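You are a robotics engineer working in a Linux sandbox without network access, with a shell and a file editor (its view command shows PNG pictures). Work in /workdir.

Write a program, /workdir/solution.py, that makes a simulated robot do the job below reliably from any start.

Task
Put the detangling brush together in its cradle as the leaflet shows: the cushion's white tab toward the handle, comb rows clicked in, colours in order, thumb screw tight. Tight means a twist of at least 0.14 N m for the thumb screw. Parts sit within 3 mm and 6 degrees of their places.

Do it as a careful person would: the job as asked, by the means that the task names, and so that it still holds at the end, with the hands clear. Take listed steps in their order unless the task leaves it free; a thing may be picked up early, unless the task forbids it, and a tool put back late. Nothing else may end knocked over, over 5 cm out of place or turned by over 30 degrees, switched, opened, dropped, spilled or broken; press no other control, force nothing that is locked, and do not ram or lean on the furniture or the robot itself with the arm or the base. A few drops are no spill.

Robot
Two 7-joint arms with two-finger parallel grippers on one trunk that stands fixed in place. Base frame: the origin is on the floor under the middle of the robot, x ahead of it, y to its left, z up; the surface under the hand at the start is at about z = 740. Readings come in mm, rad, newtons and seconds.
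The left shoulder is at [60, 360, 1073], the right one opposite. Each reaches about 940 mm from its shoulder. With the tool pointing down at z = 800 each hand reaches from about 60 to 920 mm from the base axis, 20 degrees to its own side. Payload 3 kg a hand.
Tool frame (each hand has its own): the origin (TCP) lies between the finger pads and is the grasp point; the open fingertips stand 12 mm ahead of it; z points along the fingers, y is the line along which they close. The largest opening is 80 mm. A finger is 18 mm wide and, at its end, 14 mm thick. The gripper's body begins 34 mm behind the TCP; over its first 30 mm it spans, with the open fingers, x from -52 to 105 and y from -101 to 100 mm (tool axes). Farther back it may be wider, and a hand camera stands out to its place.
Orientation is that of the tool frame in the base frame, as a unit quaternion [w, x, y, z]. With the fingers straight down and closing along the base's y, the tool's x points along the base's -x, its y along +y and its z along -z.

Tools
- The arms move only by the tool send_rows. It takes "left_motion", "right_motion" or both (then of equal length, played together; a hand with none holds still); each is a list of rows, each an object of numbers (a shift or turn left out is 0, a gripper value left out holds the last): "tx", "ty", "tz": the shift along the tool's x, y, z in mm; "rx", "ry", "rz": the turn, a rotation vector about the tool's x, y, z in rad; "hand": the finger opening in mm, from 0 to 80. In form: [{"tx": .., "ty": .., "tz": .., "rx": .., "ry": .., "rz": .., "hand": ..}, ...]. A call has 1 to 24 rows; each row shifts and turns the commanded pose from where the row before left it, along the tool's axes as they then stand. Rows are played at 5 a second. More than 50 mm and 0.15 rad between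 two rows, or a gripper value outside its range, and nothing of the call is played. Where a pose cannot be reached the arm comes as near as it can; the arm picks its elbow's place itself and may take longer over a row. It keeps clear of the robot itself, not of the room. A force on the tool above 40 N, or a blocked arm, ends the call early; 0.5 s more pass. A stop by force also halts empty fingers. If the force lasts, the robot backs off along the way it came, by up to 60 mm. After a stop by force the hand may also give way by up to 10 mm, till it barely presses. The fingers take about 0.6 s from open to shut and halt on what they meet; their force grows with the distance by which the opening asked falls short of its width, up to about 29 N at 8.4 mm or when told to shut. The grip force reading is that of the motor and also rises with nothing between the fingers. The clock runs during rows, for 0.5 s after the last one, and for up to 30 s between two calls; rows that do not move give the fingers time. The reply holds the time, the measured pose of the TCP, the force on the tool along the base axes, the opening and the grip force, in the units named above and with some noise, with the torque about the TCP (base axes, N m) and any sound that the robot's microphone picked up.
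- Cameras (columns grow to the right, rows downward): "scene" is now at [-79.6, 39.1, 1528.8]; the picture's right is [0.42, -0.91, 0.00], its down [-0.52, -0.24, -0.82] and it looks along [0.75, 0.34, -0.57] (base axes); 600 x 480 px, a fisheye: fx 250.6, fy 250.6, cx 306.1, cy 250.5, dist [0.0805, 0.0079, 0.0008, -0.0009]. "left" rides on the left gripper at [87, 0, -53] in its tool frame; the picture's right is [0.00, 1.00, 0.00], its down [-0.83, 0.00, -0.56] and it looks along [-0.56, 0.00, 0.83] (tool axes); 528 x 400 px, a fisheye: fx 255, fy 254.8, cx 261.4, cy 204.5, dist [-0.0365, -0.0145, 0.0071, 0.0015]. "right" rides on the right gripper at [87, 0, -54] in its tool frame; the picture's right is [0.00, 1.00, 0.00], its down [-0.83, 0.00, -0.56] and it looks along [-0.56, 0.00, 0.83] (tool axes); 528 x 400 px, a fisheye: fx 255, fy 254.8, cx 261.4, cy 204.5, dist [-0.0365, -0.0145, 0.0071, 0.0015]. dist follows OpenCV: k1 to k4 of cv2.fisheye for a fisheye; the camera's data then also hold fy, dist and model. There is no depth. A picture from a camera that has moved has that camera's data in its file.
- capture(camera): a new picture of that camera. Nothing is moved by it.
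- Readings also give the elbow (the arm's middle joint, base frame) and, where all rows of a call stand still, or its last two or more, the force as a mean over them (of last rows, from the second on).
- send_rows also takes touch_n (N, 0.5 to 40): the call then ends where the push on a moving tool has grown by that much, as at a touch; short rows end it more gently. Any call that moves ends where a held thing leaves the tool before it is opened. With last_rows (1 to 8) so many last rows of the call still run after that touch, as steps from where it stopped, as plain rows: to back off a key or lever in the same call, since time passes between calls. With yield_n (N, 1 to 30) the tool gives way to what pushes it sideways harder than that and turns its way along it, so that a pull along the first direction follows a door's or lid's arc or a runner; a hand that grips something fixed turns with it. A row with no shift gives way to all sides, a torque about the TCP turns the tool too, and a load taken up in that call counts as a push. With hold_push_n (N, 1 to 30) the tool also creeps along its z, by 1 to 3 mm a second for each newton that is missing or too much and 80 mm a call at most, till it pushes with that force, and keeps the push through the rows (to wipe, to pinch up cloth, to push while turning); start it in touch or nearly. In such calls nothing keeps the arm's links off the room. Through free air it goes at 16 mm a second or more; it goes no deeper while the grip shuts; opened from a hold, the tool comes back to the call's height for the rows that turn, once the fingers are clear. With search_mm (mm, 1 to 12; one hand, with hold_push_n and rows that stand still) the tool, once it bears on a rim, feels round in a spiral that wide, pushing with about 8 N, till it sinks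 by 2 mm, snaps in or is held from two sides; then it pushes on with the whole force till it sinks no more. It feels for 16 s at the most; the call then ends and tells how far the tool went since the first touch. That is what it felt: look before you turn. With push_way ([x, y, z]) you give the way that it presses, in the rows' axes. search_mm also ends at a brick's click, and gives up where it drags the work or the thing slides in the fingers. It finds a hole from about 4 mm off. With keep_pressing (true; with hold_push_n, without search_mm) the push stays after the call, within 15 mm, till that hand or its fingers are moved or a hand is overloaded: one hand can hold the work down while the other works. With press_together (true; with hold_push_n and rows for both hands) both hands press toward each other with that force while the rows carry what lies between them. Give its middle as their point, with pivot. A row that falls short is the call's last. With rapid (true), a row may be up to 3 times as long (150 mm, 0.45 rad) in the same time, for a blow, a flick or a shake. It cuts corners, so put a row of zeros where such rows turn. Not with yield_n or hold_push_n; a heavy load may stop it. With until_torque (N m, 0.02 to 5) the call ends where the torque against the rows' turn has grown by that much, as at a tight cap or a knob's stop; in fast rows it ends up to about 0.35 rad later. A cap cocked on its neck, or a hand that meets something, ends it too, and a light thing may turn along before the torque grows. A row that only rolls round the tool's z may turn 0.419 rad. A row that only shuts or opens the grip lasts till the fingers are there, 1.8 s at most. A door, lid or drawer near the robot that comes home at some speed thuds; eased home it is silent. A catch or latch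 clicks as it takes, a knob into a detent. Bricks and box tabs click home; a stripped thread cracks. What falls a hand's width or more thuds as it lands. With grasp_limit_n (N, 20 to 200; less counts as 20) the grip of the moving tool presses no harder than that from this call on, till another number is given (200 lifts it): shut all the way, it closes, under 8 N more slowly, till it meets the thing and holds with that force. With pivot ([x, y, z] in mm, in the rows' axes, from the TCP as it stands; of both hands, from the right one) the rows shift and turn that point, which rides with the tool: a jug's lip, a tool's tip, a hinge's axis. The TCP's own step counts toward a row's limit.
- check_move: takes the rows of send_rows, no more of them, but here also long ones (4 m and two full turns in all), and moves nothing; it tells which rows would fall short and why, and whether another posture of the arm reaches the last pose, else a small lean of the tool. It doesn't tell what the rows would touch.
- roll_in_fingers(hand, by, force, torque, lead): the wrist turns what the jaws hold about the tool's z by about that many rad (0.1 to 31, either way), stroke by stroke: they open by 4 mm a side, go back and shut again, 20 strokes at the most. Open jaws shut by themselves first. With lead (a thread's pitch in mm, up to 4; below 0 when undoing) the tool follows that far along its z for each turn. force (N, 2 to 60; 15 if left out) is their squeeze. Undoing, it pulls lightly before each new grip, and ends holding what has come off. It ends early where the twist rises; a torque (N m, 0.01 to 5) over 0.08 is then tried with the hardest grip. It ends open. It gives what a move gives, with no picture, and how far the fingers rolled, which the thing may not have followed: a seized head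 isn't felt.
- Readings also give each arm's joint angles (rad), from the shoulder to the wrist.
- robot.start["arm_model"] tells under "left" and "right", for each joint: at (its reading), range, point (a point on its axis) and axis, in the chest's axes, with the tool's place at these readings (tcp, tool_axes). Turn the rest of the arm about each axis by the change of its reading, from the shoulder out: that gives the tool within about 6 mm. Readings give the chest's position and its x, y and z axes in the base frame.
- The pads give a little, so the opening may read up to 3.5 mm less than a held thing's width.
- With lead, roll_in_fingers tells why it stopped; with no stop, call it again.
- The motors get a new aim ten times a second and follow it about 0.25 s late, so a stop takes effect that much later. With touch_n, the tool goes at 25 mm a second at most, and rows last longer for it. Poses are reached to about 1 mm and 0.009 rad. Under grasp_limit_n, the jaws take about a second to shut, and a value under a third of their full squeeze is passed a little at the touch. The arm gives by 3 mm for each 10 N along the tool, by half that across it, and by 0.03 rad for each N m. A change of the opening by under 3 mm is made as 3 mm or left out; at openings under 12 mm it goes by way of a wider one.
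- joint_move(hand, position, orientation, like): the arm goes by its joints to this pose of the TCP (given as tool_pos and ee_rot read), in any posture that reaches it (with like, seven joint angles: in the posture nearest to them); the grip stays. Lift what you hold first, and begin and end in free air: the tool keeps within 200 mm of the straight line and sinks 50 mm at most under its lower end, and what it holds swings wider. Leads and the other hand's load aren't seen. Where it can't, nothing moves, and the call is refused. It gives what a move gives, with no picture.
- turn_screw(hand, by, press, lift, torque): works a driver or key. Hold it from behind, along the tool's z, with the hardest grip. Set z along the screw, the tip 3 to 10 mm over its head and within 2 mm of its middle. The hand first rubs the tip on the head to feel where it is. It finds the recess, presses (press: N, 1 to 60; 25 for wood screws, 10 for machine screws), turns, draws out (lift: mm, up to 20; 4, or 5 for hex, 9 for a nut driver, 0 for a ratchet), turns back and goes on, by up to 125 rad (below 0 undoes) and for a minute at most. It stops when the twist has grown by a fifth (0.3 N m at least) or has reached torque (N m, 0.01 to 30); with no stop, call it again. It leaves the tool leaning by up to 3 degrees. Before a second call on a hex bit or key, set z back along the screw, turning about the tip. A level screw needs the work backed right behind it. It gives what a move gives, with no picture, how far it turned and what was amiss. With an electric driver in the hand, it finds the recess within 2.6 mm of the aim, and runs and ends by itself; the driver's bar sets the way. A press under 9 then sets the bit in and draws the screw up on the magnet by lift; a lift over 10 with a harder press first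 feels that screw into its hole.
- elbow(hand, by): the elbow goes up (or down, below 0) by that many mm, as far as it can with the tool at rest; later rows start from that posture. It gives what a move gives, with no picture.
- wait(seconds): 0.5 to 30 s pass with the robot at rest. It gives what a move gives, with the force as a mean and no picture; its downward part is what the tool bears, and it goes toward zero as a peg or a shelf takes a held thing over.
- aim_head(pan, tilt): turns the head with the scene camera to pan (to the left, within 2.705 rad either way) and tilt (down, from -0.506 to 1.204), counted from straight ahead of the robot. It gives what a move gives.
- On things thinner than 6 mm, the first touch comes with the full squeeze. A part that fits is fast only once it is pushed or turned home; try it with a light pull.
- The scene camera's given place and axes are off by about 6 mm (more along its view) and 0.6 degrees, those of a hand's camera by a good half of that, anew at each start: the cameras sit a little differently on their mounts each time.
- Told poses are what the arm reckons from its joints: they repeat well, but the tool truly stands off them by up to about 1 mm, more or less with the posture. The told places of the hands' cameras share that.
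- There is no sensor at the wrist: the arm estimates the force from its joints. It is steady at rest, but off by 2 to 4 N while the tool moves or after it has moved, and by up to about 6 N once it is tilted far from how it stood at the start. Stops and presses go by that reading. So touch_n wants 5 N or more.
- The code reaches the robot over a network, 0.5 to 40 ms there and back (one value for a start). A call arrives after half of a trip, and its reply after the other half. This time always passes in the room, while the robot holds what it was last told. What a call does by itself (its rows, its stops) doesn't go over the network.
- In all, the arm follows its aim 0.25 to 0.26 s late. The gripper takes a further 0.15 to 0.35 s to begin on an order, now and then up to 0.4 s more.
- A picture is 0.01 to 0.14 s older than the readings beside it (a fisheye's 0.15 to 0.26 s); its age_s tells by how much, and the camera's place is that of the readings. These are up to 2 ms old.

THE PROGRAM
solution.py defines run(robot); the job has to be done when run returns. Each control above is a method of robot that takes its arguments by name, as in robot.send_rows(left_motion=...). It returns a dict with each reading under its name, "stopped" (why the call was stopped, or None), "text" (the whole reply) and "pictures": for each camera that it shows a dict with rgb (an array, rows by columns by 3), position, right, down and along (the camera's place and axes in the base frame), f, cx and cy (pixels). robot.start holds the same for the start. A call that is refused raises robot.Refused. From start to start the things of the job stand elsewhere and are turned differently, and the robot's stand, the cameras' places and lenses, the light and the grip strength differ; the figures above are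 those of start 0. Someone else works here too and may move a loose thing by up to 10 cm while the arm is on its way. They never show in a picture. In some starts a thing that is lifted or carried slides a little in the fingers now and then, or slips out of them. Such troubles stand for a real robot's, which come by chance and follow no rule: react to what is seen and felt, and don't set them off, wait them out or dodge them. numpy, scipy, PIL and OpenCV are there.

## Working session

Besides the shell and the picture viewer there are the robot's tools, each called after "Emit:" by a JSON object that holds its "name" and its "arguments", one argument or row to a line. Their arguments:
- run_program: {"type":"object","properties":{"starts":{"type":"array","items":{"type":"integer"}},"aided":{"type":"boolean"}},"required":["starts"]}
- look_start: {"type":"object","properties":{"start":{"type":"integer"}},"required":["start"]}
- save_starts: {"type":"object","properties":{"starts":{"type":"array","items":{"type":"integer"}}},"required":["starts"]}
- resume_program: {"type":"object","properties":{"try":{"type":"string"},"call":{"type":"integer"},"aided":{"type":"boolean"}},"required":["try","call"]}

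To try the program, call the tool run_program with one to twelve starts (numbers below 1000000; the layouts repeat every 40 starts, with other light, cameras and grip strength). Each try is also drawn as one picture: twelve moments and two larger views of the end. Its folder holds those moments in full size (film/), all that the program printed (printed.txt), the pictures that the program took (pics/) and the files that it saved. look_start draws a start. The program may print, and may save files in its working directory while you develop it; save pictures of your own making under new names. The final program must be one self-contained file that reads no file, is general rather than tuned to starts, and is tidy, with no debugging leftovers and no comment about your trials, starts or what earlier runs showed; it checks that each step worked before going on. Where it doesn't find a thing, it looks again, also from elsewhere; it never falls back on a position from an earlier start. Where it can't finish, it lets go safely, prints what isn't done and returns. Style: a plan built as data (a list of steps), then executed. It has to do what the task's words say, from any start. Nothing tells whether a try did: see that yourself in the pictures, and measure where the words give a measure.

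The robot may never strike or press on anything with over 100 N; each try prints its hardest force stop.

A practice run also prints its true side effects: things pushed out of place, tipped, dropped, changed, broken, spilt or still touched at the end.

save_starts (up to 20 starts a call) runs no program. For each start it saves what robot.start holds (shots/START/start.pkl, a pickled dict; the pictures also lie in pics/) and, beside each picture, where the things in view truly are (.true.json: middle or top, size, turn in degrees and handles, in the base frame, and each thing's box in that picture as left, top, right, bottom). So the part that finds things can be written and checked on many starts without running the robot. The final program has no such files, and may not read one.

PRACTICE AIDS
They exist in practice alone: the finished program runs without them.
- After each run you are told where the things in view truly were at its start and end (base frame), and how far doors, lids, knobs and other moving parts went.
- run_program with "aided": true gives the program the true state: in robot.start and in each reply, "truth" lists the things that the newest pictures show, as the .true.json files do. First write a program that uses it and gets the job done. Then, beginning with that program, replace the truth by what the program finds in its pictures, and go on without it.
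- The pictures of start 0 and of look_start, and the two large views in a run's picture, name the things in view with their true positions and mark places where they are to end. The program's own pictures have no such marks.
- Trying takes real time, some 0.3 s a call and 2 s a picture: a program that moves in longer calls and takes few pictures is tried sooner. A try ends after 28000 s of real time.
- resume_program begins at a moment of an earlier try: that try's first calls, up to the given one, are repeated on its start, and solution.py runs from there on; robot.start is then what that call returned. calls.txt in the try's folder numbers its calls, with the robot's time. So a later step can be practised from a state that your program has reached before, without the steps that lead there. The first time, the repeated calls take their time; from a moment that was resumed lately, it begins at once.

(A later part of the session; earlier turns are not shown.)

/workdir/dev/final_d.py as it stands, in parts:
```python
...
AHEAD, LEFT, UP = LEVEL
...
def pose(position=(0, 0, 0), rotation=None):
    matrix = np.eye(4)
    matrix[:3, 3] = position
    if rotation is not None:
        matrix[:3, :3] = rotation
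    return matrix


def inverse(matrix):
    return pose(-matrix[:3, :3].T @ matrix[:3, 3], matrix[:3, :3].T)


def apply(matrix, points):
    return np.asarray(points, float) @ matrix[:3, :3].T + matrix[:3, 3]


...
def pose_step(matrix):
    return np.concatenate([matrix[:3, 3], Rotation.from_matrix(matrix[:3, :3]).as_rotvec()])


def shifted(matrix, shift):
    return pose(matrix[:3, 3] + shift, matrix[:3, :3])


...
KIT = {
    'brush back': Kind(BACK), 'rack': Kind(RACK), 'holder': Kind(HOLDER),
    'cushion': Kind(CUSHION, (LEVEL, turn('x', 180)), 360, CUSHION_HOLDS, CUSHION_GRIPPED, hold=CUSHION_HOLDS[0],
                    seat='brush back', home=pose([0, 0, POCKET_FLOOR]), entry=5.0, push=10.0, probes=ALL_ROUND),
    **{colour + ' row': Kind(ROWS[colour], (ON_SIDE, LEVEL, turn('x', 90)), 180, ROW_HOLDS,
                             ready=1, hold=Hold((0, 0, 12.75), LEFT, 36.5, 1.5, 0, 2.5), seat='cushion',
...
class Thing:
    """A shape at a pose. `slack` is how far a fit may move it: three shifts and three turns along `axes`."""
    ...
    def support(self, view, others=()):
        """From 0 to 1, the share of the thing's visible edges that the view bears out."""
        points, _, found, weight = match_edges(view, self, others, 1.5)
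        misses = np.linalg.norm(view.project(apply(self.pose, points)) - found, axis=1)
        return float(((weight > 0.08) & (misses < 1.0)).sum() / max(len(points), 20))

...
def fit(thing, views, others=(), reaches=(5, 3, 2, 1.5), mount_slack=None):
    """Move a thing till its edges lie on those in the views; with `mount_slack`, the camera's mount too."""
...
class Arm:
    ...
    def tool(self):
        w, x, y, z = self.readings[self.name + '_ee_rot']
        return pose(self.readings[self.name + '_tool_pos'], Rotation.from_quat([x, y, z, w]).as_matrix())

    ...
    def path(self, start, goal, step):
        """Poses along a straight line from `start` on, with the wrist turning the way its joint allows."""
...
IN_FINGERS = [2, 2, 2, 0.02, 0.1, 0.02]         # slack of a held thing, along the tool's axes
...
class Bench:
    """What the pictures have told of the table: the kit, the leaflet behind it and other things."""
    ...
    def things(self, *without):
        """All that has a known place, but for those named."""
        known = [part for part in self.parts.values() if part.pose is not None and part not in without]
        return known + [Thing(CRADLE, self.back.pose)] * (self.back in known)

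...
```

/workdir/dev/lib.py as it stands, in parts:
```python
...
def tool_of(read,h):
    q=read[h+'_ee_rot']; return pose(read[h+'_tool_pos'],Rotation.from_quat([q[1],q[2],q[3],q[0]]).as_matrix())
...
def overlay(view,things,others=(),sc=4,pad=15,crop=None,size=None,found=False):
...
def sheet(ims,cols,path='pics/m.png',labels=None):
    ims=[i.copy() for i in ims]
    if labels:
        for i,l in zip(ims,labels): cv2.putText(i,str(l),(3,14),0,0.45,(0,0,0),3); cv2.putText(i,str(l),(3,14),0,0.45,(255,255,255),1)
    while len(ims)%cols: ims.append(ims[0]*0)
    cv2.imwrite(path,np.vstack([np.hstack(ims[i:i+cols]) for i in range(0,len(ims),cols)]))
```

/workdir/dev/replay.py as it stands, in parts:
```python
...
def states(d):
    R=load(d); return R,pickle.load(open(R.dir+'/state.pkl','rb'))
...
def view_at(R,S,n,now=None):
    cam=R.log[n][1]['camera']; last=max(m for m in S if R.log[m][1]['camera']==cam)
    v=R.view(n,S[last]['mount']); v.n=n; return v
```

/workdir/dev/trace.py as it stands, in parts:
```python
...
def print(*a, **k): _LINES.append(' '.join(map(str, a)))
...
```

Emit:
{"name": "run_program", "arguments": {
  "starts": [197,201,194],
  "aided": true
}}

```text
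start 197: the program ran to its end; ended at 1357 s after 704 calls; force stops 0; side effects: none; picture: runs/048_start197/film.png
truly, at the start (base frame, mm): brush cushion middle [631.0, 69.0, 746.0], turned -52.0 degrees; brush frame middle [755.0, 78.0, 744.0], turned 122.0 degrees; red comb row middle [405.0, 78.0, 744.0], turned 135.0 degrees; orange comb row middle [782.0, -102.0, 744.0], turned 24.0 degrees; yellow comb row middle [725.0, -236.0, 744.0], turned -132.0 degrees; green comb row middle [644.0, -296.0, 744.0], turned 60.0 degrees; blue comb row middle [753.0, -312.0, 744.0], turned -154.0 degrees; thumb screw middle [747.0, -176.0, 751.0], turned 171.0 degrees; thumb nut middle [566.0, -422.0, 747.0], turned -90.0 degrees; thumb nut middle [626.0, -422.0, 747.0], turned -90.0 degrees; crank middle [723.0, -413.0, 759.0], turned -5.0 degrees; mill stand middle [631.0, -552.0, 810.0], turned -90.0 degrees; brush back middle [591.0, -138.0, 755.0], turned -90.0 degrees; hair towel middle [702.0, 289.0, 761.0], its own corners [[778.0, 365.0, 743.0], [710.0, 308.0, 743.0], [563.0, 343.0, 778.0], [666.0, 167.0, 746.0]], 28% lying open; bridge bar middle [746.0, -552.0, 745.0], turned -87.0 degrees; coarse sieve middle [566.0, -702.0, 753.0], turned -90.0 degrees
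truly, at the end (base frame, mm): brush cushion middle [591.0, -85.0, 763.0], turned -90.0 degrees; brush frame middle [590.0, -95.0, 766.0], turned -91.0 degrees; red comb row middle [591.0, -50.0, 777.0], turned -90.0 degrees; orange comb row middle [591.0, -66.0, 777.0], turned -90.0 degrees; yellow comb row middle [591.0, -82.0, 777.0], turned -90.0 degrees; green comb row middle [591.0, -98.0, 777.0], turned -89.0 degrees; blue comb row middle [591.0, -114.0, 777.0], turned -90.0 degrees; thumb screw middle [591.0, -146.0, 769.0], turned -109.0 degrees; thumb nut middle [566.0, -422.0, 747.0], turned -90.0 degrees; thumb nut middle [626.0, -422.0, 747.0], turned -90.0 degrees; mill stand middle [631.0, -552.0, 810.0], turned -90.0 degrees
TIGHT 2 troubles

start 201: the program ran to its end; ended at 1331 s after 669 calls; force stops 0; side effects: none; picture: runs/048_start201/film.png
truly, at the start (base frame, mm): brush cushion middle [576.0, -7.0, 746.0], turned -156.0 degrees; brush frame middle [798.0, 57.0, 744.0], turned 168.0 degrees; red comb row middle [721.0, -270.0, 745.0], turned -82.0 degrees; orange comb row middle [840.0, -385.0, 744.0], turned -100.0 degrees; yellow comb row middle [683.0, -11.0, 744.0], turned -141.0 degrees; green comb row middle [682.0, 66.0, 744.0], turned 122.0 degrees; blue comb row middle [604.0, -346.0, 744.0], turned -91.0 degrees; thumb screw middle [712.0, -117.0, 754.0], turned -157.0 degrees; thumb nut middle [616.0, -472.0, 747.0], turned -90.0 degrees; thumb nut middle [676.0, -472.0, 747.0], turned -90.0 degrees; mill stand middle [681.0, -602.0, 810.0], turned -90.0 degrees; brush back middle [641.0, -188.0, 755.0], turned -90.0 degrees; crank middle [773.0, -463.0, 759.0], turned -5.0 degrees
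truly, at the end (base frame, mm): brush cushion middle [641.0, -135.0, 763.0], turned -90.0 degrees; brush frame middle [640.0, -145.0, 766.0], turned -91.0 degrees; red comb row middle [641.0, -100.0, 777.0], turned -91.0 degrees; orange comb row middle [641.0, -116.0, 777.0], turned -90.0 degrees; yellow comb row middle [641.0, -132.0, 777.0], turned -90.0 degrees; green comb row middle [641.0, -148.0, 777.0], turned -90.0 degrees; blue comb row middle [641.0, -164.0, 777.0], turned -91.0 degrees; thumb screw middle [641.0, -196.0, 769.0], turned -148.0 degrees; thumb nut middle [616.0, -472.0, 747.0], turned -90.0 degrees; thumb nut middle [676.0, -472.0, 747.0], turned -90.0 degrees
TIGHT 1 troubles

start 194: the program ran to its end; ended at 1313 s after 658 calls; force stops 0; side effects: none; picture: runs/048_start194/film.png
truly, at the start (base frame, mm): brush cushion middle [550.0, 178.0, 746.0], turned 162.0 degrees; brush frame middle [729.0, 135.0, 744.0], turned -13.0 degrees; red comb row middle [644.0, 218.0, 744.0], turned -23.0 degrees; orange comb row middle [697.0, -271.0, 744.0], turned 161.0 degrees; yellow comb row middle [816.0, -165.0, 744.0], turned 164.0 degrees; green comb row middle [716.0, 9.0, 744.0], turned -91.0 degrees; blue comb row middle [556.0, -29.0, 744.0], turned 117.0 degrees; thumb screw middle [717.0, -192.0, 751.0], turned -65.0 degrees; hair towel middle [751.0, 389.0, 761.0], its own corners [[828.0, 465.0, 743.0], [760.0, 408.0, 743.0], [613.0, 443.0, 778.0], [716.0, 267.0, 746.0]], 28% lying open; brush back middle [641.0, -38.0, 755.0], turned -90.0 degrees; thumb nut middle [616.0, -322.0, 747.0], turned -90.0 degrees; thumb nut middle [676.0, -322.0, 747.0], turned -90.0 degrees; crank middle [773.0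, -313.0, 759.0], turned -5.0 degrees; mill stand middle [681.0, -452.0, 810.0], turned -90.0 degrees
truly, at the end (base frame, mm): brush cushion middle [642.0, 16.0, 763.0], turned -90.0 degrees; brush frame middle [642.0, 6.0, 766.0], turned -91.0 degrees; red comb row middle [642.0, 50.0, 777.0], turned -90.0 degrees; orange comb row middle [642.0, 34.0, 777.0], turned -90.0 degrees; yellow comb row middle [642.0, 18.0, 777.0], turned -90.0 degrees; green comb row middle [642.0, 2.0, 777.0], turned -90.0 degrees; blue comb row middle [642.0, -14.0, 777.0], turned -91.0 degrees; thumb screw middle [641.0, -46.0, 769.0], turned -114.0 degrees; thumb nut middle [616.0, -322.0, 747.0], turned -90.0 degrees; coarse sieve middle [616.0, -602.0, 753.0], turned -90.0 degrees; mill stand middle [681.0, -452.0, 810.0], turned -90.0 degrees
TIGHT 0 troubles
```

```bash
cd /workdir; cut -c1-200 runs/048_start197/trace.txt | sed -n 1,90p
```

```text
   #61 calibrate -> 0.80
      #64 send_rows {'touch_n': 6.0} [591.8, -81.8, 769.2] F [-0.7, -1.9, -0.6] op 0.0 ['stopped in row 13 (right hand): TOUCH']
   #65 calibrate -> 0.85
   #65 calibrate -> 0.80
   #65 survey -> table 740.20 back [591.8 -82.5 740.2] mounts [array([-0.9, -1.8,  0.3]), array([-2.6,  3.2,  0.7])]
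     cushion [630.7  68.3 746.3] r0/0 ov 0.88 sup 0.98 nv3 err [-0.3 -0.7  0.3] ttilt 0
     red row [404.7  77.5 744.3] r0/0 ov 0.83 sup 0.51 nv2 err [-0.3 -0.5  0.3] ttilt 90
     orange row [ 782.2 -102.4  744.3] r0/0 ov 0.79 sup 0.48 nv3 err [ 0.2 -0.4  0.3] ttilt 90
     yellow row [ 724.5 -237.   744.3] r0/0 ov 0.90 sup 0.43 nv3 err [-0.5 -1.   0.3] ttilt 90
     green row [ 645.  -296.9  744.3] r0/0 ov 0.78 sup 0.37 nv3 err [ 1.  -0.9  0.3] ttilt 90
     blue row [ 754.2 -312.5  744.3] r0/0 ov 0.65 sup 0.41 nv3 err [ 1.2 -0.5  0.3] ttilt 90
     frame [753.9  77.  744.2] r0/0 ov 0.72 sup 0.86 nv3 err [-1.1 -1.   0.2] ttilt 0
     thumb screw [ 746.8 -176.6  750.6] r0/0 ov 0.63 sup 0.77 nv3 err [-0.2 -0.6 -0.4] ttilt 90
   #77 inspect -> cushion [630.9  68.8 746.3] r0/0 ov 0.95 sup 0.86 nv3 err [-0.1 -0.2  0.3] ttilt 0
#77 t121 approach fit right w41 m5.0 lean 0 cushion [630.9  68.8 746.3] r0/0 ov 0.95 sup 0.86 nv3 err [-0.1 -0.2  0.3] ttilt 0
   #89 pick -> op 38.2
   #93 sight: inhand [ 0.53 -1.07  0.72] [ 0.1  0.4 -0.6] back [0.18 0.65] seat [0. 0.] home [590.9 -82.3 776.7]
      #94 send_rows {} [590.8, -82.5, 818.6] F [-0.4, 0.1, -1.3] op 0.0 ['stopped in row 1 (right hand): the held thing left the tool']
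put the cushion in, tab toward the handle: the right arm was stopped: stopped in row 1 (right hand): the held thing left the tool; the commanded pose is now the measured one
#94 t153 lay_back op 0.0 held True
      #95 send_rows {} [591.1, -82.8, 825.5] F [-1.0, 0.6, -0.6] op 0.0 ['stopped in row 1 (right hand): the held thing left the tool']
#99 t159 seek cushion
   #102 seek -> cushion [591.2 -84.9 765.2] r0/1 ov 0.74 sup 0.75 nv1 err [ 0.2 -0.9  0.2] ttilt 2
   #108 inspect -> cushion [592.1 -84.3 764.5] r0/2 ov 0.82 sup 0.71 nv2 err [ 1.1 -0.3 -0.5] ttilt 2
#108 t173 approach fit right w41 m5.0 lean 1 cushion [592.1 -84.3 764.5] r0/2 ov 0.82 sup 0.71 nv2 err [ 1.1 -0.3 -0.5] ttilt 2
   #115 pick -> op 38.2
   #119 sight: inhand [ 1.51 -1.62  1.09] [-0.1 -0.9 -0.3] back [ 0.25 -0.05] seat [-0.  0.] home [591.3 -83.2 777.6]
   #123 sight: inhand [ 0.45 -0.03  0.02] [ 0.1 -0.1 -0.1] back [0.   0.31] seat [0. 0.] home [591.2 -83.3 777.6]
      #126 send_rows {'hold_push_n': 10.0} [592.1, -83.7, 776.9] F [-2.7, -0.8, 9.8] op 38.2 []
   #131 sits -> True cushion [592.4 -85.2 763.4] r0/0  err [ 0.4 -0.2  0.4] ttilt 0
   #141 inspect -> red row [405.1  78.1 744.3] r0/0 ov 0.96 sup 0.80 nv3 err [0.1 0.1 0.3] ttilt 90
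#141 t222 approach shift right w36.5 m5.0 lean 0 red row [405.1  78.1 744.3] r0/0 ov 0.96 sup 0.80 nv3 err [0.1 0.1 0.3] ttilt 90
   #153 pick -> op 36.0
      #158 send_rows {'touch_n': 6.0} [423.9, -215.8, 753.4] F [-1.5, -1.5, -1.3] op 36.0 ['stopped in row 14 (right hand): TOUCH']
#160 t263 approach tip right w36.5 m5.0 lean 51 red row [ 422.4 -212.7  744.3] r0/0  err [-0.6  0.3  0.3] ttilt 90
   #170 pick -> op 36.0
#177 t290 approach fit right w36.5 m5.0 lean 0 red row [ 422.4 -212.7  756.5] r1/0  err [-1.6  1.3 -0.5] ttilt 0
   #186 pick -> op 35.6
   sight: slid [-3.2  1.4  1.7]
click the red comb row in: the red row has slid in the fingers
#190 t306 lay_back op 35.6 held True
#199 t322 approach fit right w36.5 m5.0 lean 0 red row [ 422.4 -212.7  756.5] r1/0  err [-2.6  3.3 -0.5] ttilt 0
   #203 approach -> REPLAN red row [ 425.1 -216.2  756.4] r1/0 ov 0.85 sup 0.70 nv1 err [ 0.1 -0.2 -0.6] ttilt 0
#203 t328 approach fit right w36.5 m5.0 lean 0 red row [ 425.1 -216.2  756.4] r1/0 ov 0.85 sup 0.70 nv1 err [ 0.1 -0.2 -0.6] ttilt 0
   #212 pick -> op 35.6
   #216 sight: inhand [-2.27  0.26  1.34] [0.2 6.2 0. ] back [ 0.04 -0.02] seat [0.29 0.49] home [591.9 -53.3 784.7]
   #220 sight: inhand [ 2.6  -0.05 -0.88] [ 0.  -4.3  0. ] back [-0.26  0.1 ] seat [0.26 0.6 ] home [591.9 -52.4 783.5]
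      #222 send_rows {'touch_n': 6.0} [591.9, -52.2, 784.7] F [-2.0, -0.4, -0.4] op 35.6 ['stopped in row 15 (right hand): TOUCH']
      #223 send_rows {'hold_push_n': 24.0} [592.3, -51.7, 782.9] F [-10.6, -4.8, 25.2] op 35.6 ['heard: snap']
   #228 sits -> True red row [592.4 -50.5 776.4] r1/0  err [ 0.4 -0.5 -0.6] ttilt 0
   #238 inspect -> orange row [ 782.7 -103.2  745.7] r0/2 ov 0.88 sup 0.67 nv2 err [ 0.7 -1.2  1.7] ttilt 90
#238 t377 approach shift right w36.5 m5.0 lean 0 orange row [ 782.7 -103.2  745.7] r0/2 ov 0.88 sup 0.67 nv2 err [ 0.7 -1.2  1.7] ttilt 90
   #247 pick -> op 36.0
#253 t410 approach tip right w36.5 m5.0 lean 51 orange row [ 422.3 -212.2  744.3] r0/0  err [-0.7 -2.2  0.3] ttilt 90
   #263 pick -> op 36.0
#270 t437 approach fit right w36.5 m5.0 lean 0 orange row [ 422.3 -212.2  756.5] r1/0  err [-1.7  0.8 -0.5] ttilt 0
   #279 pick -> op 35.6
   #283 sight: inhand [-0.97  1.46 -0.15] [0.4 3.2 0. ] back [ 0.06 -0.1 ] seat [0.37 0.29] home [591.5 -68.7 782.8]
   #287 sight: inhand [0.51 0.3  0.23] [-0.1 -1.6  0. ] back [-0.05  0.18] seat [0.33 0.59] home [591.5 -68.5 783. ]
      #289 send_rows {'touch_n': 6.0} [591.9, -68.6, 784.6] F [-0.6, 0.6, -0.1] op 35.6 ['stopped in row 16 (right hand): TOUCH']
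      #290 send_rows {'hold_push_n': 24.0} [592.2, -68.2, 782.9] F [-8.4, -3.8, 23.2] op 35.6 ['heard: snap']
   #295 sits -> True orange row [592.8 -66.8 776.4] r1/0  err [ 0.8  0.2 -0.6] ttilt 0
   #303 inspect -> yellow row [ 725.3 -236.9  744.3] r0/0 ov 0.88 sup 0.57 nv3 err [ 0.3 -0.9  0.3] ttilt 90
#303 t488 approach shift right w36.5 m3.5 lean 20 yellow row [ 725.3 -236.9  744.3] r0/0 ov 0.88 sup 0.57 nv3 err [ 0.3 -0.9  0.3] ttilt 90
   #311 pick -> op 36.0
#317 t515 approach tip right w36.5 m5.0 lean 51 yellow row [ 422.6 -212.4  744.3] r0/0  err [-1.4 -0.4  0.3] ttilt 90
   #324 pick -> op 36.0
      #329 send_rows {'touch_n': 6.0} [422.1, -223.7, 758.1] F [-2.0, 0.8, -0.7] op 36.0 ['stopped in row 13 (right hand): TOUCH']
#331 t537 approach fit right w36.5 m5.0 lean 0 yellow row [ 422.6 -212.4  756.5] r1/0  err [-0.4  1.6 -0.5] ttilt 0
   #340 pick -> op 35.6
   #344 sight: inhand [-0.19  0.81  0.71] [ 0.1 -0.2 -0.1] back [-0.29 -0.04] seat [0.58 0.23] home [591.9 -85.8 783.9]
   #348 sight: inhand [ 0.77  0.19 -0.51] [0.2 0.3 0. ] back [0.04 0.12] seat [0.46 0.38] home [591.9 -84.7 783.4]
      #350 send_rows {'touch_n': 6.0} [592.0, -84.4, 785.1] F [-1.1, -0.4, -1.5] op 35.6 ['stopped in row 15 (right hand): TOUCH']
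      #351 send_rows {'hold_push_n': 24.0} [592.0, -84.2, 783.1] F [-9.6, -4.0, 24.1] op 35.6 ['heard: snap']
   #356 sits -> True yellow row [592.8 -81.9 776.5] r1/0  err [ 0.8  0.1 -0.5] ttilt 0
   #364 inspect -> green row [ 645.7 -296.6  744.3] r0/0 ov 0.93 sup 0.45 nv3 err [ 1.7 -0.6  0.3] ttilt 90
#364 t580 approach shift right w36.5 m5.0 lean 0 green row [ 645.7 -296.6  744.3] r0/0 ov 0.93 sup 0.45 nv3 err [ 1.7 -0.6  0.3] ttilt 90
   #371 pick -> op 36.0
#377 t606 approach tip right w36.5 m5.0 lean 51 green row [ 422.4 -211.9  744.3] r0/0  err [ 0.4 -0.9  0.3] ttilt 90
   #387 pick -> op 36.0
#394 t632 approach fit right w36.5 m5.0 lean 0 green row [ 422.4 -211.9  756.5] r1/0  err [-1.6  1.1 -0.5] ttilt 0
   #403 pick -> op 35.6
   #407 sight: inhand [-0.75  0.92  0.27] [ 0.6  1.4 -0.2] back [-0.06  0.05] seat [0.26 0.12] home [ 591.9 -101.2  783.3]
   #411 sight: inhand [ 0.3   0.12 -0.06] [ 0.3 -0.2 -0. ] back [-0.03 -0.02] seat [0.3  0.17] home [ 591.9 -101.1  783.3]
      #413 send_rows {'touch_n': 6.0} [592.1, -100.7, 784.6] F [-1.7, -1.0, -1.0] op 35.6 ['stopped in row 16 (right hand): TOUCH']
      #414 send_rows {'hold_push_n': 24.0} [592.4, -100.6, 783.0] F [-10.0, -4.2, 22.9] op 35.6 ['heard: snap']
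   #419 sits -> True green row [592.5 -98.  776.5] r1/0  err [ 0.5 -1.  -0.5] ttilt 0
   #427 inspect -> blue row [ 754.3 -312.5  744.3] r0/0 ov 0.82 sup 0.67 nv3 err [ 1.3 -0.5  0.3] ttilt 90
#427 t676 approach shift right w36.5 m5.0 lean 0 blue row [ 754.3 -312.5  744.3] r0/0 ov 0.82 sup 0.67 nv3 err [ 1.3 -0.5  0.3] ttilt 90
   #434 pick -> op 36.0
```

View /workdir/pics/m.png

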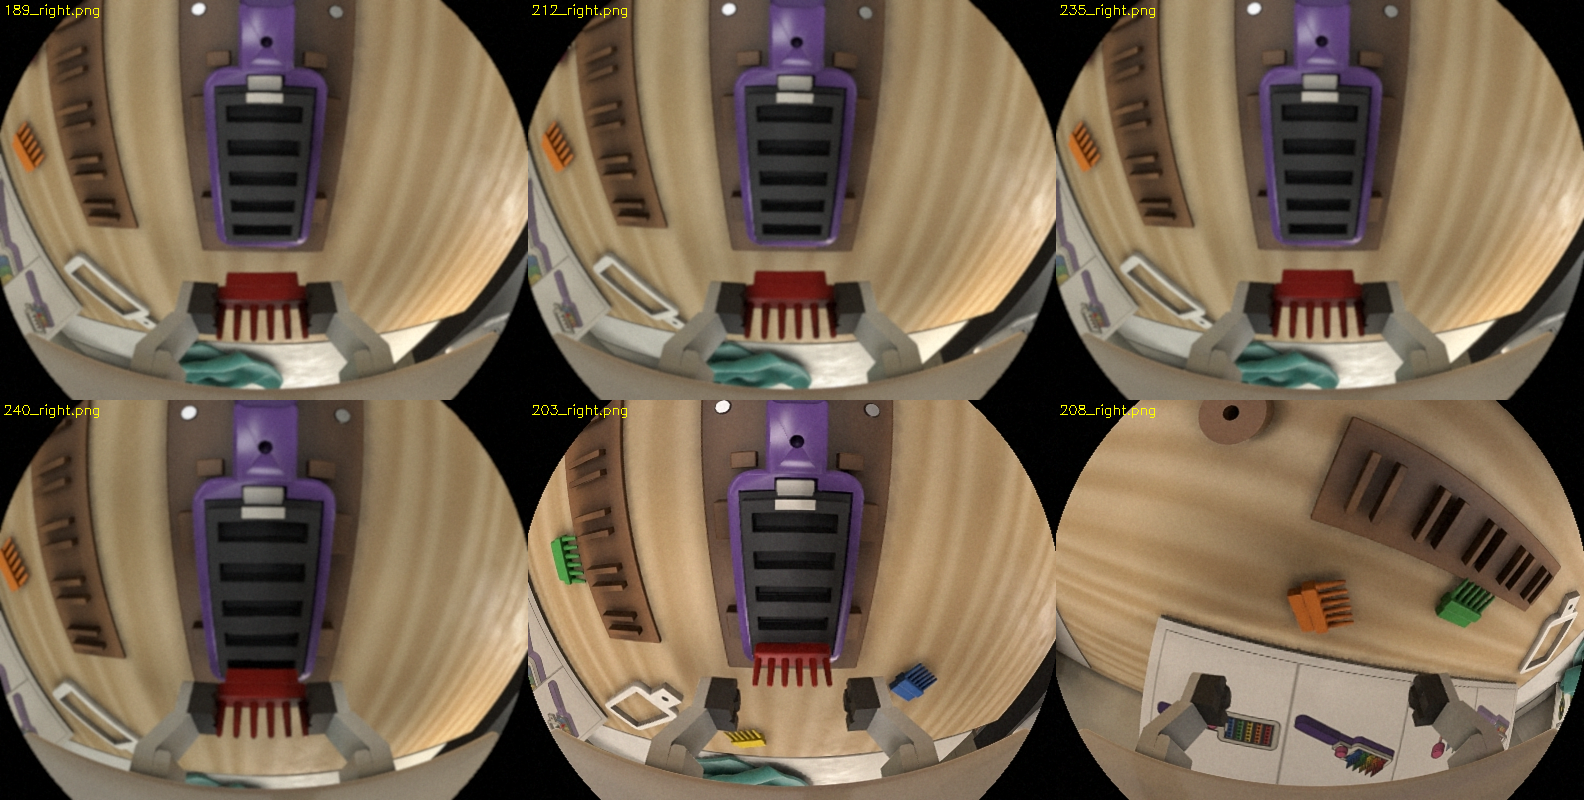

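```bash
cd /workdir && cat dev/sighttest.py dev/replay.py dev/lib.py; cat dev/show.py
```

```text
from replay import *
import collections
st=collections.defaultdict(list)
for d in sorted(glob.glob('/workdir/runs/'+sys.argv[1]+'_start*')):
    R,S=states(d)
    for n in sorted(S):
        if S[n]['caller']!='sight_seat' or not S[n]['held']: continue
        name,grasp,_=S[n]['held']; B=Bench(); s=S[n]
        for k,p in s['poses'].items(): B.parts[k].pose=p
        v=view_at(R,S,n); p=B.parts[name]; p0=v.tool@inverse(grasp); res=[]
        t=[o for o in R.log[n][2]['truth'] if name.split()[0] in o['name'] and 'nut' not in o['name'] and 'holder' not in o['name']]
        for sl in (0,3.5,7):
            h=fit(Thing(p.kind.gripped or p.shape, shifted(p0,-UP*sl),[2,2,2,0.02,0.1,0.02],v.tool[:3,:3]),[v],B.things(),(8,5,3,2,1.5))
            res.append((h.support(v,B.things()),h.pose[2,3]-p0[2,3],h.middle[2]-t[0]['centre'][2] if t else 0))
        st[name.split()[-1]].append(res[0])
        b=int(np.argmax([r[0] for r in res]))
        if res[0][0]<0.38 or res[b][0]>res[0][0]+0.04 and abs(res[b][1]-res[0][1])>1 or abs(res[0][2])>2: print(d[-11:],n,name,np.round(res,2).tolist())
for k,v in st.items(): v=np.array(v); print(k,len(v),'sup',np.percentile(v[:,0],[0,5,25,50]).round(2),'dz',np.percentile(v[:,1],[0,5,50,95,100]).round(1),'err',np.percentile(v[:,2],[0,5,50,95,100]).round(1))
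"""replay a logged run offline: R=load(dir); views by call number"""
import sys; sys.path.insert(0,'/workdir/dev')
from lib import *
np.set_printoptions(suppress=True,linewidth=200)
def load(d):
    d=d if '/' in d else glob.glob(f'/workdir/runs/{d}')[0]
    L=pickle.load(open(d+'/log.pkl','rb'))
    files=dict(zip([i for i,l in enumerate(L) if l[0]=='capture'],sorted((f for f in glob.glob(d+'/pics/*.png') if '/000_' not in f),key=lambda f:int(os.path.basename(f).split('_')[0]))))
    class Robot:
        replay=1
        class Refused(Exception): pass
        class Over(BaseException): pass
        def __init__(s): s.n=0; s.log=L; s.dir=d; s.start=s.full(0); s.stop=10**9
        def full(s,n):
            r=dict(L[n][2]); r['pictures']={k:dict(v,rgb=cv2.imread(files[n] if n else f'{d}/pics/000_{k}.png')[...,::-1].copy()) for k,v in r['pictures'].items()}; return r
        def view(s,n,mount=None):
            r=s.full(n); cam=L[n][1]['camera']; r={**next(l[2] for l in L[n::-1] if cam+'_ee_rot' in l[2]),**r}; return View(r['pictures'][cam],tool_of(r,cam),r[cam+'_opening'],np.zeros(6) if mount is None else mount)
        def __getattr__(s,name):
            def call(**a):
                s.n+=1
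                if s.n>=min(len(L),s.stop+1) or L[s.n][0]!=name: raise s.Over(f'at {s.n}: {name}')
                return s.full(s.n)
            return call
    return Robot()
def upto(d,n):
    """the Job as it stood when call n had been answered and the next call was asked for"""
    R=load(d); R.stop=n; J=Job(R)
    try:
        for words,action,*a in PLAN:
            for _ in range(ATTEMPTS):
                try: action(J,*a); break
                except Stopped as e: print('  ',R.n,words,e); J.recover()
    except R.Over as e: print('replay ended',e)
    return J,R
def mounts_of(d):
    """quick: calibrate only"""
    import types
    R=load(d); J=Job(R); J.bench.take_stock=lambda v:None; J.survey(); return J,R
def states(d):
    R=load(d); return R,pickle.load(open(R.dir+'/state.pkl','rb'))
def bench_at(R,S,n):
    s=S[n]; B=Bench()
    for k,p in s['poses'].items():
        B.parts[k].pose=p; B.parts[k].fitted=k in s['fitted']; B.parts[k].views=[view_at(R,S,m,n) for m in s['views'][k] if m]
    for k in ('table','leaflet','clutter','large','wood'): setattr(B,k,s[k])
    return B
def view_at(R,S,n,now=None):
    cam=R.log[n][1]['camera']; last=max(m for m in S if R.log[m][1]['camera']==cam)
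    v=R.view(n,S[last]['mount']); v.n=n; return v
"""dev helpers: loads the source parts into one namespace"""
import glob,pickle,json,sys,os
import numpy as np, cv2
ROOT=os.path.dirname(os.path.abspath(__file__))
for f in sorted(glob.glob(ROOT+'/src/*.py')):
    exec(compile(open(f).read(),f,'exec'),globals())
def tool_of(read,h):
    q=read[h+'_ee_rot']; return pose(read[h+'_tool_pos'],Rotation.from_quat([q[1],q[2],q[3],q[0]]).as_matrix())
def view_of(e,mount):
    return View(e['pic'],tool_of(e['read'],e['cam']),e['read'][e['cam']+'_opening'],mount)
def overlay(view,things,others=(),sc=4,pad=15,crop=None,size=None,found=False):
    pts=[]
    for t in things:
        P,N,F,W=match_edges(view,t,[o for o in (*things,*others) if o is not t],1.5)
        if len(P): pts.append(np.column_stack([view.project(apply(t.pose,P)),F,W]))
    pts=np.vstack(pts) if pts else np.array([[264,200,264,200,0.]])
    if crop is None:
        lo=np.maximum(pts[:,:2].min(0)-pad,0).astype(int); hi=np.minimum(pts[:,:2].max(0)+pad,[527,399]).astype(int)
    else: lo,hi=np.array(crop[:2]),np.array(crop[2:])
    if size: sc=min(size[0]/(hi-lo)[0],size[1]/(hi-lo)[1])
    im=np.clip(view.rgb[lo[1]:hi[1],lo[0]:hi[0],::-1],0,255).astype(np.uint8)
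    im=cv2.resize(im,None,fx=sc,fy=sc,interpolation=cv2.INTER_CUBIC)
    for u,v,fu,fv,w in pts:
        ok=w>0.08 and np.hypot(u-fu,v-fv)<1
        cv2.circle(im,(int(((u-lo[0]+.5)*sc-.5)*8),int(((v-lo[1]+.5)*sc-.5)*8)),10,(0,255,0) if ok else (255,255,0) if w<=0.08 else (0,0,255),-1,cv2.LINE_AA,3)
    if size:
        o=np.zeros((size[1],size[0],3),np.uint8); im=im[:size[1],:size[0]]; o[:im.shape[0],:im.shape[1]]=im; im=o
    return im
def sheet(ims,cols,path='pics/m.png',labels=None):
    ims=[i.copy() for i in ims]
    if labels:
        for i,l in zip(ims,labels): cv2.putText(i,str(l),(3,14),0,0.45,(0,0,0),3); cv2.putText(i,str(l),(3,14),0,0.45,(255,255,255),1)
    while len(ims)%cols: ims.append(ims[0]*0)
    cv2.imwrite(path,np.vstack([np.hstack(ims[i:i+cols]) for i in range(0,len(ims),cols)]))
from replay import *
ims=[];labs=[]
for a in sys.argv[1:]:
    d,n0,name=a.split(':'); name=name.replace('_',' '); R,S=states(d); ks=sorted(S); n=max(m for m in S if m<=int(n0)); nx=ks[min(ks.index(n)+1,len(ks)-1)]
    B=bench_at(R,S,nx); v=view_at(R,S,n); p=B.parts[name]
    ims.append(overlay(v,[p] if p.pose is not None else [],B.things(p),pad=70,size=(480,380))); labs.append(a)
sheet(ims,min(len(ims),3),labels=labs)
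```

```bash
cd /workdir && cat dev/src/b_shapes.py; ls runs | wc -l; ls runs/*/state.pkl | wc -l; df -h . | tail -1
```

```text
# ---------------------------------------------------------------- shapes

class Block:
    """A prism along z whose section is a rounded rectangle; `cut` makes it a hollow."""

    def __init__(self, centre, size, heights, radius=0.0, tone=None, cut=False, taper=1.0):
        self.centre = np.array(centre, float)
        self.half = np.array(size, float) / 2
        self.low, self.high = heights
        self.radius, self.tone, self.cut, self.taper = radius, tone, cut, taper

    def scale(self, z):
        return 1 + (self.taper - 1) * np.clip((z - self.low) / (self.high - self.low), 0, 1)

    def distance(self, points):
        """Signed distance of points from the block, below zero inside."""
        scale = self.scale(points[..., 2]) if self.taper != 1 else 1.0
        radius = self.radius * scale
        x = np.abs(points[..., 0] - self.centre[0]) - self.half[0] * scale + radius
        y = np.abs(points[..., 1] - self.centre[1]) - self.half[1] * scale + radius
        side = np.hypot(np.maximum(x, 0), np.maximum(y, 0)) + np.minimum(np.maximum(x, y), 0) - radius
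        ends = np.maximum(self.low - points[..., 2], points[..., 2] - self.high)
        return np.hypot(np.maximum(side, 0), np.maximum(ends, 0)) + np.minimum(np.maximum(side, ends), 0)

    def outline(self, spacing):
        """Points round the section, from its middle, and their outward normals."""
        core = self.half - self.radius
        points, normals = [], []
        for quarter, (sx, sy) in enumerate([(1, 1), (-1, 1), (-1, -1), (1, -1)]):
            corner = core * (sx, sy)
            count = max(3, round(self.radius * 1.57 / spacing)) if self.radius else 0
            for angle in (quarter + (np.arange(count) + 0.5) / max(count, 1)) * np.pi / 2:
                normals.append((np.cos(angle), np.sin(angle)))
                points.append(corner + self.radius * np.array(normals[-1]))
            following = core * (-sy, sx)
            count = round(np.linalg.norm(following - corner) / spacing)
            angle = (quarter + 1) * np.pi / 2
            for share in (np.arange(count) + 0.5) / max(count, 1):
                normals.append((np.cos(angle), np.sin(angle)))
                points.append(corner + share * (following - corner) + self.radius * np.array(normals[-1]))
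        return np.array(points), np.array(normals)

    def place(self, section, z):
        """3D points from section points and heights."""
        z = np.broadcast_to(z, len(section)).astype(float)
        return np.column_stack([self.centre + section * self.scale(z)[:, None], z])

    def levels(self, spacing):
        count = max(2, round((self.high - self.low) / spacing))
        return self.low + (np.arange(count) + 0.5) / count * (self.high - self.low)

    def creases(self, spacing):
        """Points on the block's sharp edges with the normals of the two faces that meet there."""
        section, normals = self.outline(spacing)
        normals = np.column_stack([normals, np.zeros(len(normals))])
        found = [(self.place(section, z), normals, np.tile(UP * way, (len(section), 1)))
                 for z, way in ((self.low, -1), (self.high, 1))]
        if not self.radius:
            z = self.levels(spacing)
            for sx in (-1, 1):
                for sy in (-1, 1):
                    found.append((self.place(np.tile(self.half * (sx, sy), (len(z), 1)), z),
                                  np.tile([sx, 0.0, 0.0], (len(z), 1)), np.tile([0.0, sy, 0.0], (len(z), 1))))
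        return [np.concatenate(column) for column in zip(*found)]

    def flanks(self, eye, spacing):
        """Points where the line of sight from `eye` grazes the rounded sides, with their normals."""
        sight = eye[:2] - self.centre
        reach = np.linalg.norm(sight)
        if reach < 2 * self.half.max():
            return np.zeros((0, 3)), np.zeros((0, 3))
        z = self.levels(spacing)
        points, normals = [], []
        for way in (-1, 1):
            across = way * np.array([-sight[1], sight[0]]) / reach
            corner = np.sign(across) * (self.half - self.radius)
            toward = sight - corner
            angle = np.arctan2(toward[1], toward[0]) + way * np.arccos(self.radius / np.linalg.norm(toward))
            normal = np.array([np.cos(angle), np.sin(angle)])
            points.append(self.place(np.tile(corner + self.radius * normal, (len(z), 1)), z))
            normals.append(np.tile([*normal, 0.0], (len(z), 1)))
        return np.concatenate(points), np.concatenate(normals)


class Shape:
    """Blocks added and cut in order, with the sharp edges that a camera can see on them."""

    def __init__(self, blocks, spacing=2.0):
        self.blocks, self.spacing, self.tone = blocks, spacing, blocks[0].tone
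        self.solids = [block for block in blocks if not block.cut]
        self.corners = [np.vstack([block.place(section, z) for z in (block.low, block.high)])
                        for block in self.solids for section in [self.hull(block)]]
        self.box = np.array([np.vstack(self.corners).min(0), np.vstack(self.corners).max(0)])
        columns = []
        for index, block in enumerate(blocks):
            points, first, second = block.creases(spacing)
            quadrants = np.stack([self.distance(points + 0.2 * (a * first + b * second)) < 0
                                  for a, b in ((-1, -1), (1, -1), (-1, 1), (1, 1))], 1)
            convex = quadrants.sum(1) == 1
            signs = np.array([(1, 1), (-1, 1), (1, -1), (-1, -1)])[quadrants.argmax(1)]
            columns.append((points[convex], (first * signs[:, :1])[convex],
                            (second * signs[:, 1:])[convex], np.full(convex.sum(), index)))
        self.points, self.first, self.second, self.owner = [np.concatenate(c) for c in zip(*columns)]

    @staticmethod
    def hull(block):
        if block.radius:
            angles = np.radians(np.arange(11.25, 360, 22.5))
            ring = np.column_stack([np.cos(angles), np.sin(angles)])
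            return np.sign(ring) * (block.half - block.radius) + block.radius * ring
        return block.half * [(1, 1), (-1, 1), (-1, -1), (1, -1)]

    def distance(self, points):
        result = np.full(points.shape[:-1], 1e3)
        for block in self.blocks:
            own = block.distance(points)
            result = np.maximum(result, -own) if block.cut else np.minimum(result, own)
        return result

    @cached_property
    def skin(self):
        """Points all over the surface, about half the spacing apart, and the tone of each."""
        grain = self.spacing / 2
        axes = [np.linspace(low + 0.05, high - 0.05, int((high - low) / grain) + 2) for low, high in self.box.T]
        points = np.stack(np.meshgrid(*axes), -1).reshape(-1, 3)
        points = points[np.abs(self.distance(points) + grain / 2) < grain / 2]
        slope = np.column_stack([self.distance(points + step) - self.distance(points - step) for step in 0.02 * LEVEL])
        points = points - unit(slope) * (self.distance(points)[:, None] + 0.05)
        nearest = np.argmin([block.distance(points) for block in self.solids], axis=0)
        return points, np.array([block.tone for block in self.solids])[nearest]

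    @cached_property
    def body(self):
        """The points of the surface that have the main tone."""
        points, tones = self.skin
        return points[tones == self.tone]

    def blocks_rays(self, starts, ways, near=0.6, far=140.0):
        """Which rays run into the shape between `near` and `far`."""
        with np.errstate(divide='ignore', invalid='ignore'):
            cuts = (self.box[:, None, :] - starts) / ways
        travel = np.maximum(np.nanmax(cuts.min(0), 1), near)
        leave = np.minimum(np.nanmin(cuts.max(0), 1), far)
        hit = np.zeros(len(starts), bool)
        active = np.flatnonzero(travel < leave)
        while len(active):
            free = self.distance(starts[active] + travel[active, None] * ways[active])
            hit[active[free < -0.02]] = True
            travel[active] += np.maximum(free, 0.7)
            active = active[~hit[active] & (travel[active] < leave[active])]
        return hit

    def visible_edges(self, eye):
        """Edge points seen from `eye`: points, tangents, outward ways, block numbers, and which are outline."""
        sight = unit(eye - self.points)
        facing = np.stack([(normals * sight).sum(1) for normals in (self.first, self.second)], 1)
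        keep = facing.max(1) > 0.05
        columns = [(self.points[keep], np.cross(self.first, self.second)[keep],
                    (self.first + self.second)[keep], self.owner[keep], facing.min(1)[keep] < 0)]
        for index, block in enumerate(self.blocks):
            if block.radius and not block.cut:
                points, normals = block.flanks(eye, self.spacing)
                columns.append((points, np.tile(UP, (len(points), 1)), normals,
                                np.full(len(points), index), np.ones(len(points), bool)))
        points, tangents, outward, owner, rim = [np.concatenate(c) for c in zip(*columns)]
        sight = unit(eye - points)
        across = unit(np.cross(sight, tangents))
        across *= np.where((across * outward).sum(1) < 0, -1, 1)[:, None]
        seen = ~self.blocks_rays(points + 0.15 * unit(outward), sight)
        seen &= np.abs((sight * tangents).sum(1)) < 0.95
        points, tangents, across, owner, rim, sight = (
            column[seen] for column in (points, tangents, across, owner, rim, sight))
        rim[rim] = ~self.blocks_rays(points[rim] + 0.8 * across[rim], -sight[rim], near=-20.0)
        return points, tangents, across, owner, rim


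def resting(shape, rotation, place):
    """The pose of a shape that is turned so and lies with its middle over a place on a surface."""
    lowest = (np.vstack(shape.corners) @ rotation[2]).min()
    return pose([*(place[:2] - (rotation @ shape.box.mean(0))[:2]), place[2] - lowest], rotation)


def shell(low, high, spacing):
    """Points on the faces of a box."""
    axes = [np.linspace(a, b, int(np.ceil((b - a) / spacing)) + 1) for a, b in zip(low, high)]
    points = np.stack(np.meshgrid(*axes), -1).reshape(-1, 3)
    return points[((points == low) | (points == high)).any(1)]


# The gripper as boxes in the tool frame: one shut finger, and the body with its camera and the wrist.
FINGER = [((-9, 0, -8), (9, 14, 12)), ((-10, 0, -18), (10, 20, -8)), ((-10.5, 2, -40), (10.5, 28, -18))]
GRIPPER = [((-32, -102, -100), (32, 102, -34)), ((-52, -50, -110), (0, 50, -45)), ((0, -50, -110), (75, 50, -35)),
           ((75, -50, -110), (93, 50, -47)), ((93, -50, -110), (105, 50, -57)), ((-60, -60, -230), (60, 60, -110))]
FINGER_POINTS = np.vstack([shell(low, high, 2) for low, high in FINGER])
GRIPPER_POINTS = np.vstack([shell(low, high, 8) for low, high in GRIPPER])


def finger_points(opening):
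    return np.vstack([(FINGER_POINTS + LEFT * opening / 2) * (1, side, 1) for side in (-1, 1)])
298
204
/dev/vda        252G   11G   71G  14% /
```

```bash
cd /workdir && cat > dev/inhand.py <<'EOF'
"""in-hand fit overlays: RUN:call ..."""
from replay import *
ims=[];labs=[]
for a in sys.argv[1:]:
    d,n=a.split(':'); n=int(n); R,S=states(d); n=max(m for m in S if m<=n)
    name,grasp,_=S[n]['held']; B=Bench()
    for k,p in S[n]['poses'].items(): B.parts[k].pose=p
    v=view_at(R,S,n); p=B.parts[name]; p0=v.tool@inverse(grasp); others=B.things()
    t0=Thing(p.shape,p0); v.rgb=np.clip(255*(v.rgb/255)**0.6,0,255)
    ims.append(overlay(v,[t0],others,size=(400,330),crop=(205,255,325,355))); labs.append(f'{a} start sup {t0.support(v,others):.2f}')
    for sl in (0,3.5,7):
        h=fit(Thing(p.kind.gripped or p.shape, shifted(p0,-UP*sl),IN_FINGERS,v.tool[:3,:3]),[v],others,(8,5,3,2,1.5))
        dd=pose_step(inverse(v.tool)@h.pose@inverse(p0)@v.tool)
        ims.append(overlay(v,[h],others,size=(400,330),crop=(205,255,325,355))); labs.append(f'sl{sl} sup {h.support(v,others):.2f} {(v.tool[:3,:3].T@(h.pose[:3,3]-p0[:3,3])).round(1)} p{np.degrees(dd[4]):.1f}')
sheet(ims,4,labels=labs)
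EOF
./py dev/inhand.py 048_start197:190 048_start197:216 048_start197:344
```

```text
(no output)
```

View /workdir/pics/m.png

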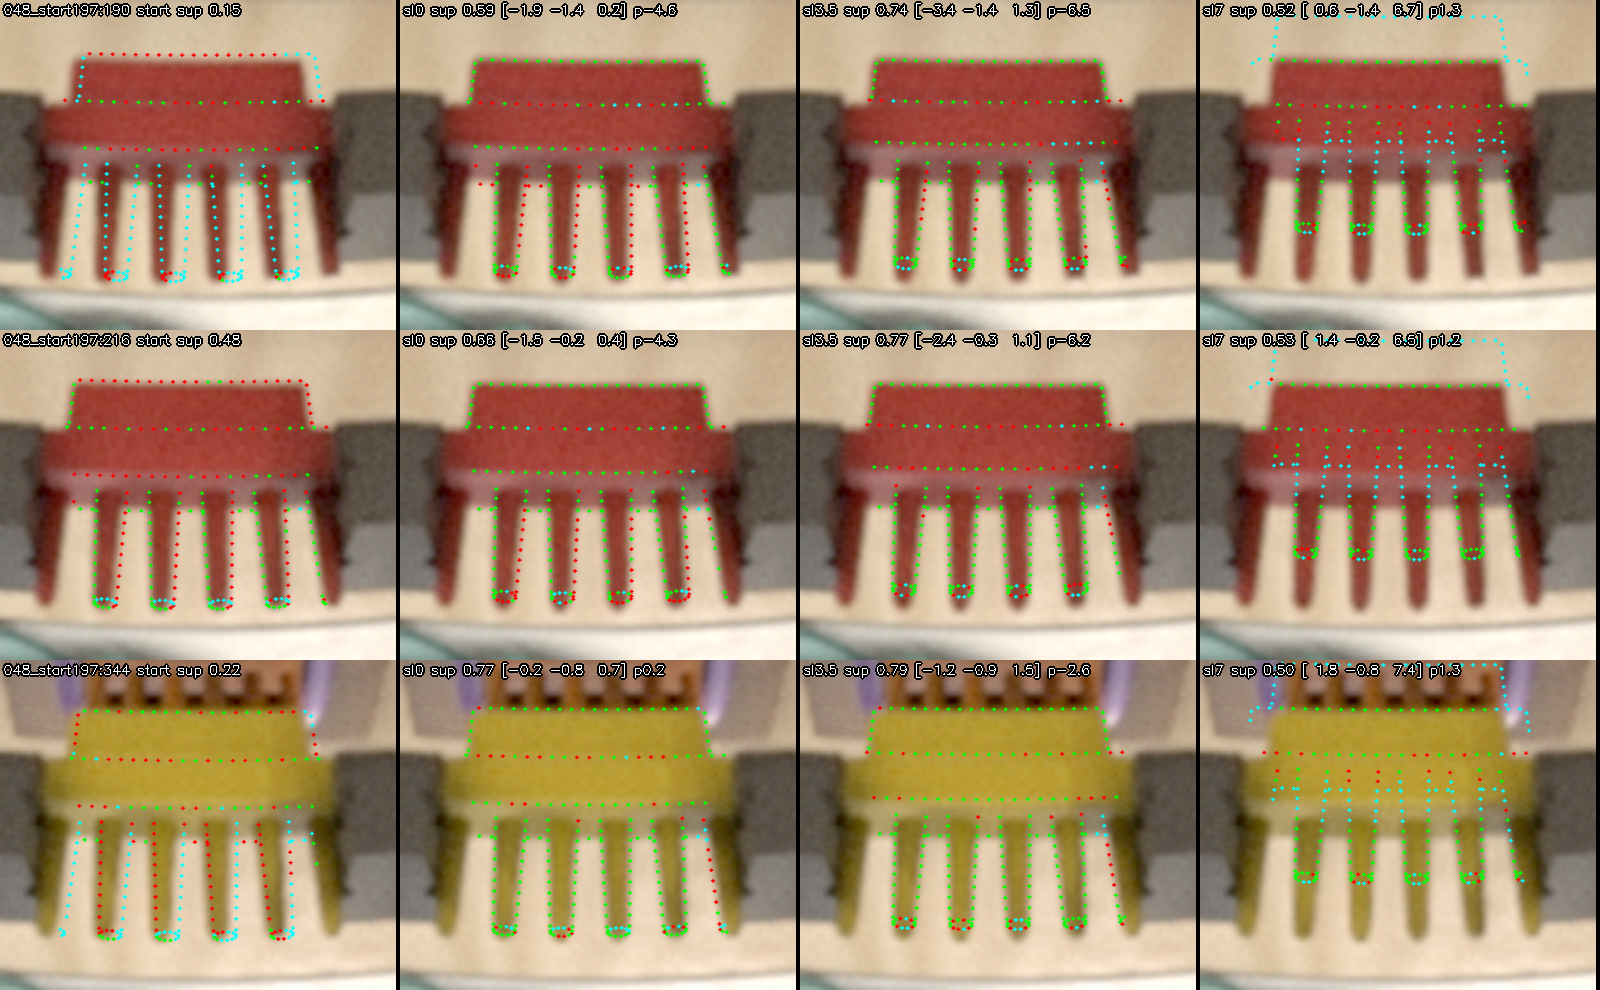

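```bash
cd /workdir && cat > dev/heldset.py <<'EOF'
"""collect all in-hand looks with truth -> /tmp/held.pkl (index only)"""
from replay import *
out=[]
for d in sorted(glob.glob('/workdir/runs/0[3-4]*_start*')):
    if not os.path.exists(d+'/state.pkl'): continue
    try: R,S=states(d)
    except Exception as e: print(d,e); continue
    prev=None
    for n in sorted(S):
        s=S[n]
        if s['caller']!='sight_seat' or not s['held']: prev=None; continue
        name,grasp,_=s['held']
        tn={'cushion':'brush cushion','frame':'brush frame'}.get(name,name.replace(' row',' comb row'))
        t=[o for o in R.log[n][2].get('truth') or [] if o['name']==tn]
        cam=R.log[n][1]['camera']; rd=next(l[2] for l in R.log[n::-1] if cam+'_ee_rot' in l[2]); tool=tool_of(rd,cam)
        first=prev is None
        if first: g0=grasp
        out.append(dict(run=d,n=n,name=name,first=first,g0=g0,grasp=grasp,tool=tool,truth=t[0] if t else None)); prev=n
pickle.dump(out,open('/tmp/held.pkl','wb')); print(len(out)); print(next(o['truth'] for o in out if o['truth'] and 'row' in o['name']))
import collections
rows=[o for o in out if 'row' in o['name'] and o['truth'] and o['first']]
res=[]
for o in rows:
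    p0=o['tool']@inverse(o['g0']); m=apply(p0,KIT[o['name']].shape.box.mean(0)); e=o['tool'][:3,:3].T@(np.array(o['truth']['centre'])-m)
    res.append([*e,o['truth']['tilt'],np.degrees(np.arccos(min(1,p0[2,2])))])
res=np.array(res); print(len(res)); print('pct x y z tilt believed\n',np.percentile(res,[0,1,5,25,50,75,95,99,100],axis=0).round(1))
print(collections.Counter(res[:,3]))
for o,r in zip(rows,res):
    if r[3]>2 or r[2]>2 or abs(r[0])>2.2: print(o['run'][-12:],o['n'],o['name'],r.round(1))
EOF
./py dev/heldset.py
```

```text
1225
{'name': 'red comb row', 'centre': [591.0, 49.0, 819.0], 'size': [9.0, 37.0, 33.0], 'yaw': -90.0, 'tilt': 0, 'foot_top_z': [802.0, 835.0]}
378
pct x y z tilt believed
 [[-2.2 -1.9 -1.5  0.   0. ]
 [-1.9 -1.4 -1.3  0.   0. ]
 [-1.5 -1.  -1.   0.   0. ]
 [-0.7 -0.5 -0.5  0.   0.1]
 [-0.2 -0.1 -0.2  0.   0.2]
 [ 0.4  0.3  0.2  0.   0.3]
 [ 1.2  0.9  1.4  1.   0.5]
 [ 1.5  1.1  3.9  1.   0.6]
 [ 1.8  1.3  6.4  3.   0.7]]
Counter({np.float64(0.0): 308, np.float64(1.0): 68, np.float64(3.0): 1, np.float64(2.0): 1})
031_start121 391 green row [-0.5  0.4  3.9  0.   0.1]
035_start138 457 blue row [1.2 0.3 3.1 0.  0.2]
/036_start49 164 red row [-0.5  0.7  2.8  1.   0.5]
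/036_start49 320 yellow row [-0.9  0.4  3.3  1.   0.5]
037_start147 488 green row [-0.1  0.2  5.   0.   0.4]
037_start147 509 green row [-0.4  1.2  4.7  1.   0.4]
037_start147 653 blue row [-0.7  1.3  2.4  0.   0.2]
037_start154 295 orange row [-0.3 -0.3  3.   0.   0.2]
037_start154 386 yellow row [-1.1 -0.6  0.3  3.   0.4]
039_start165 306 orange row [-0.6 -0.4  2.3  0.   0.1]
040_start152 185 red row [-0.2 -0.   2.2  1.   0.2]
040_start164 621 blue row [-0.8 -0.7  6.4  2.   0.2]
040_start168 157 red row [ 0.6 -0.2  3.8  0.   0.1]
044_start153 330 orange row [-2.2  0.6 -0.2  1.   0. ]
044_start183 203 red row [-0.2 -0.6  3.5  1.   0.2]
045_start183 349 orange row [-0.6 -0.3  2.1  0.   0.3]
046_start193 135 yellow row [-0.9 -0.4  3.9  0.   0.1]
```

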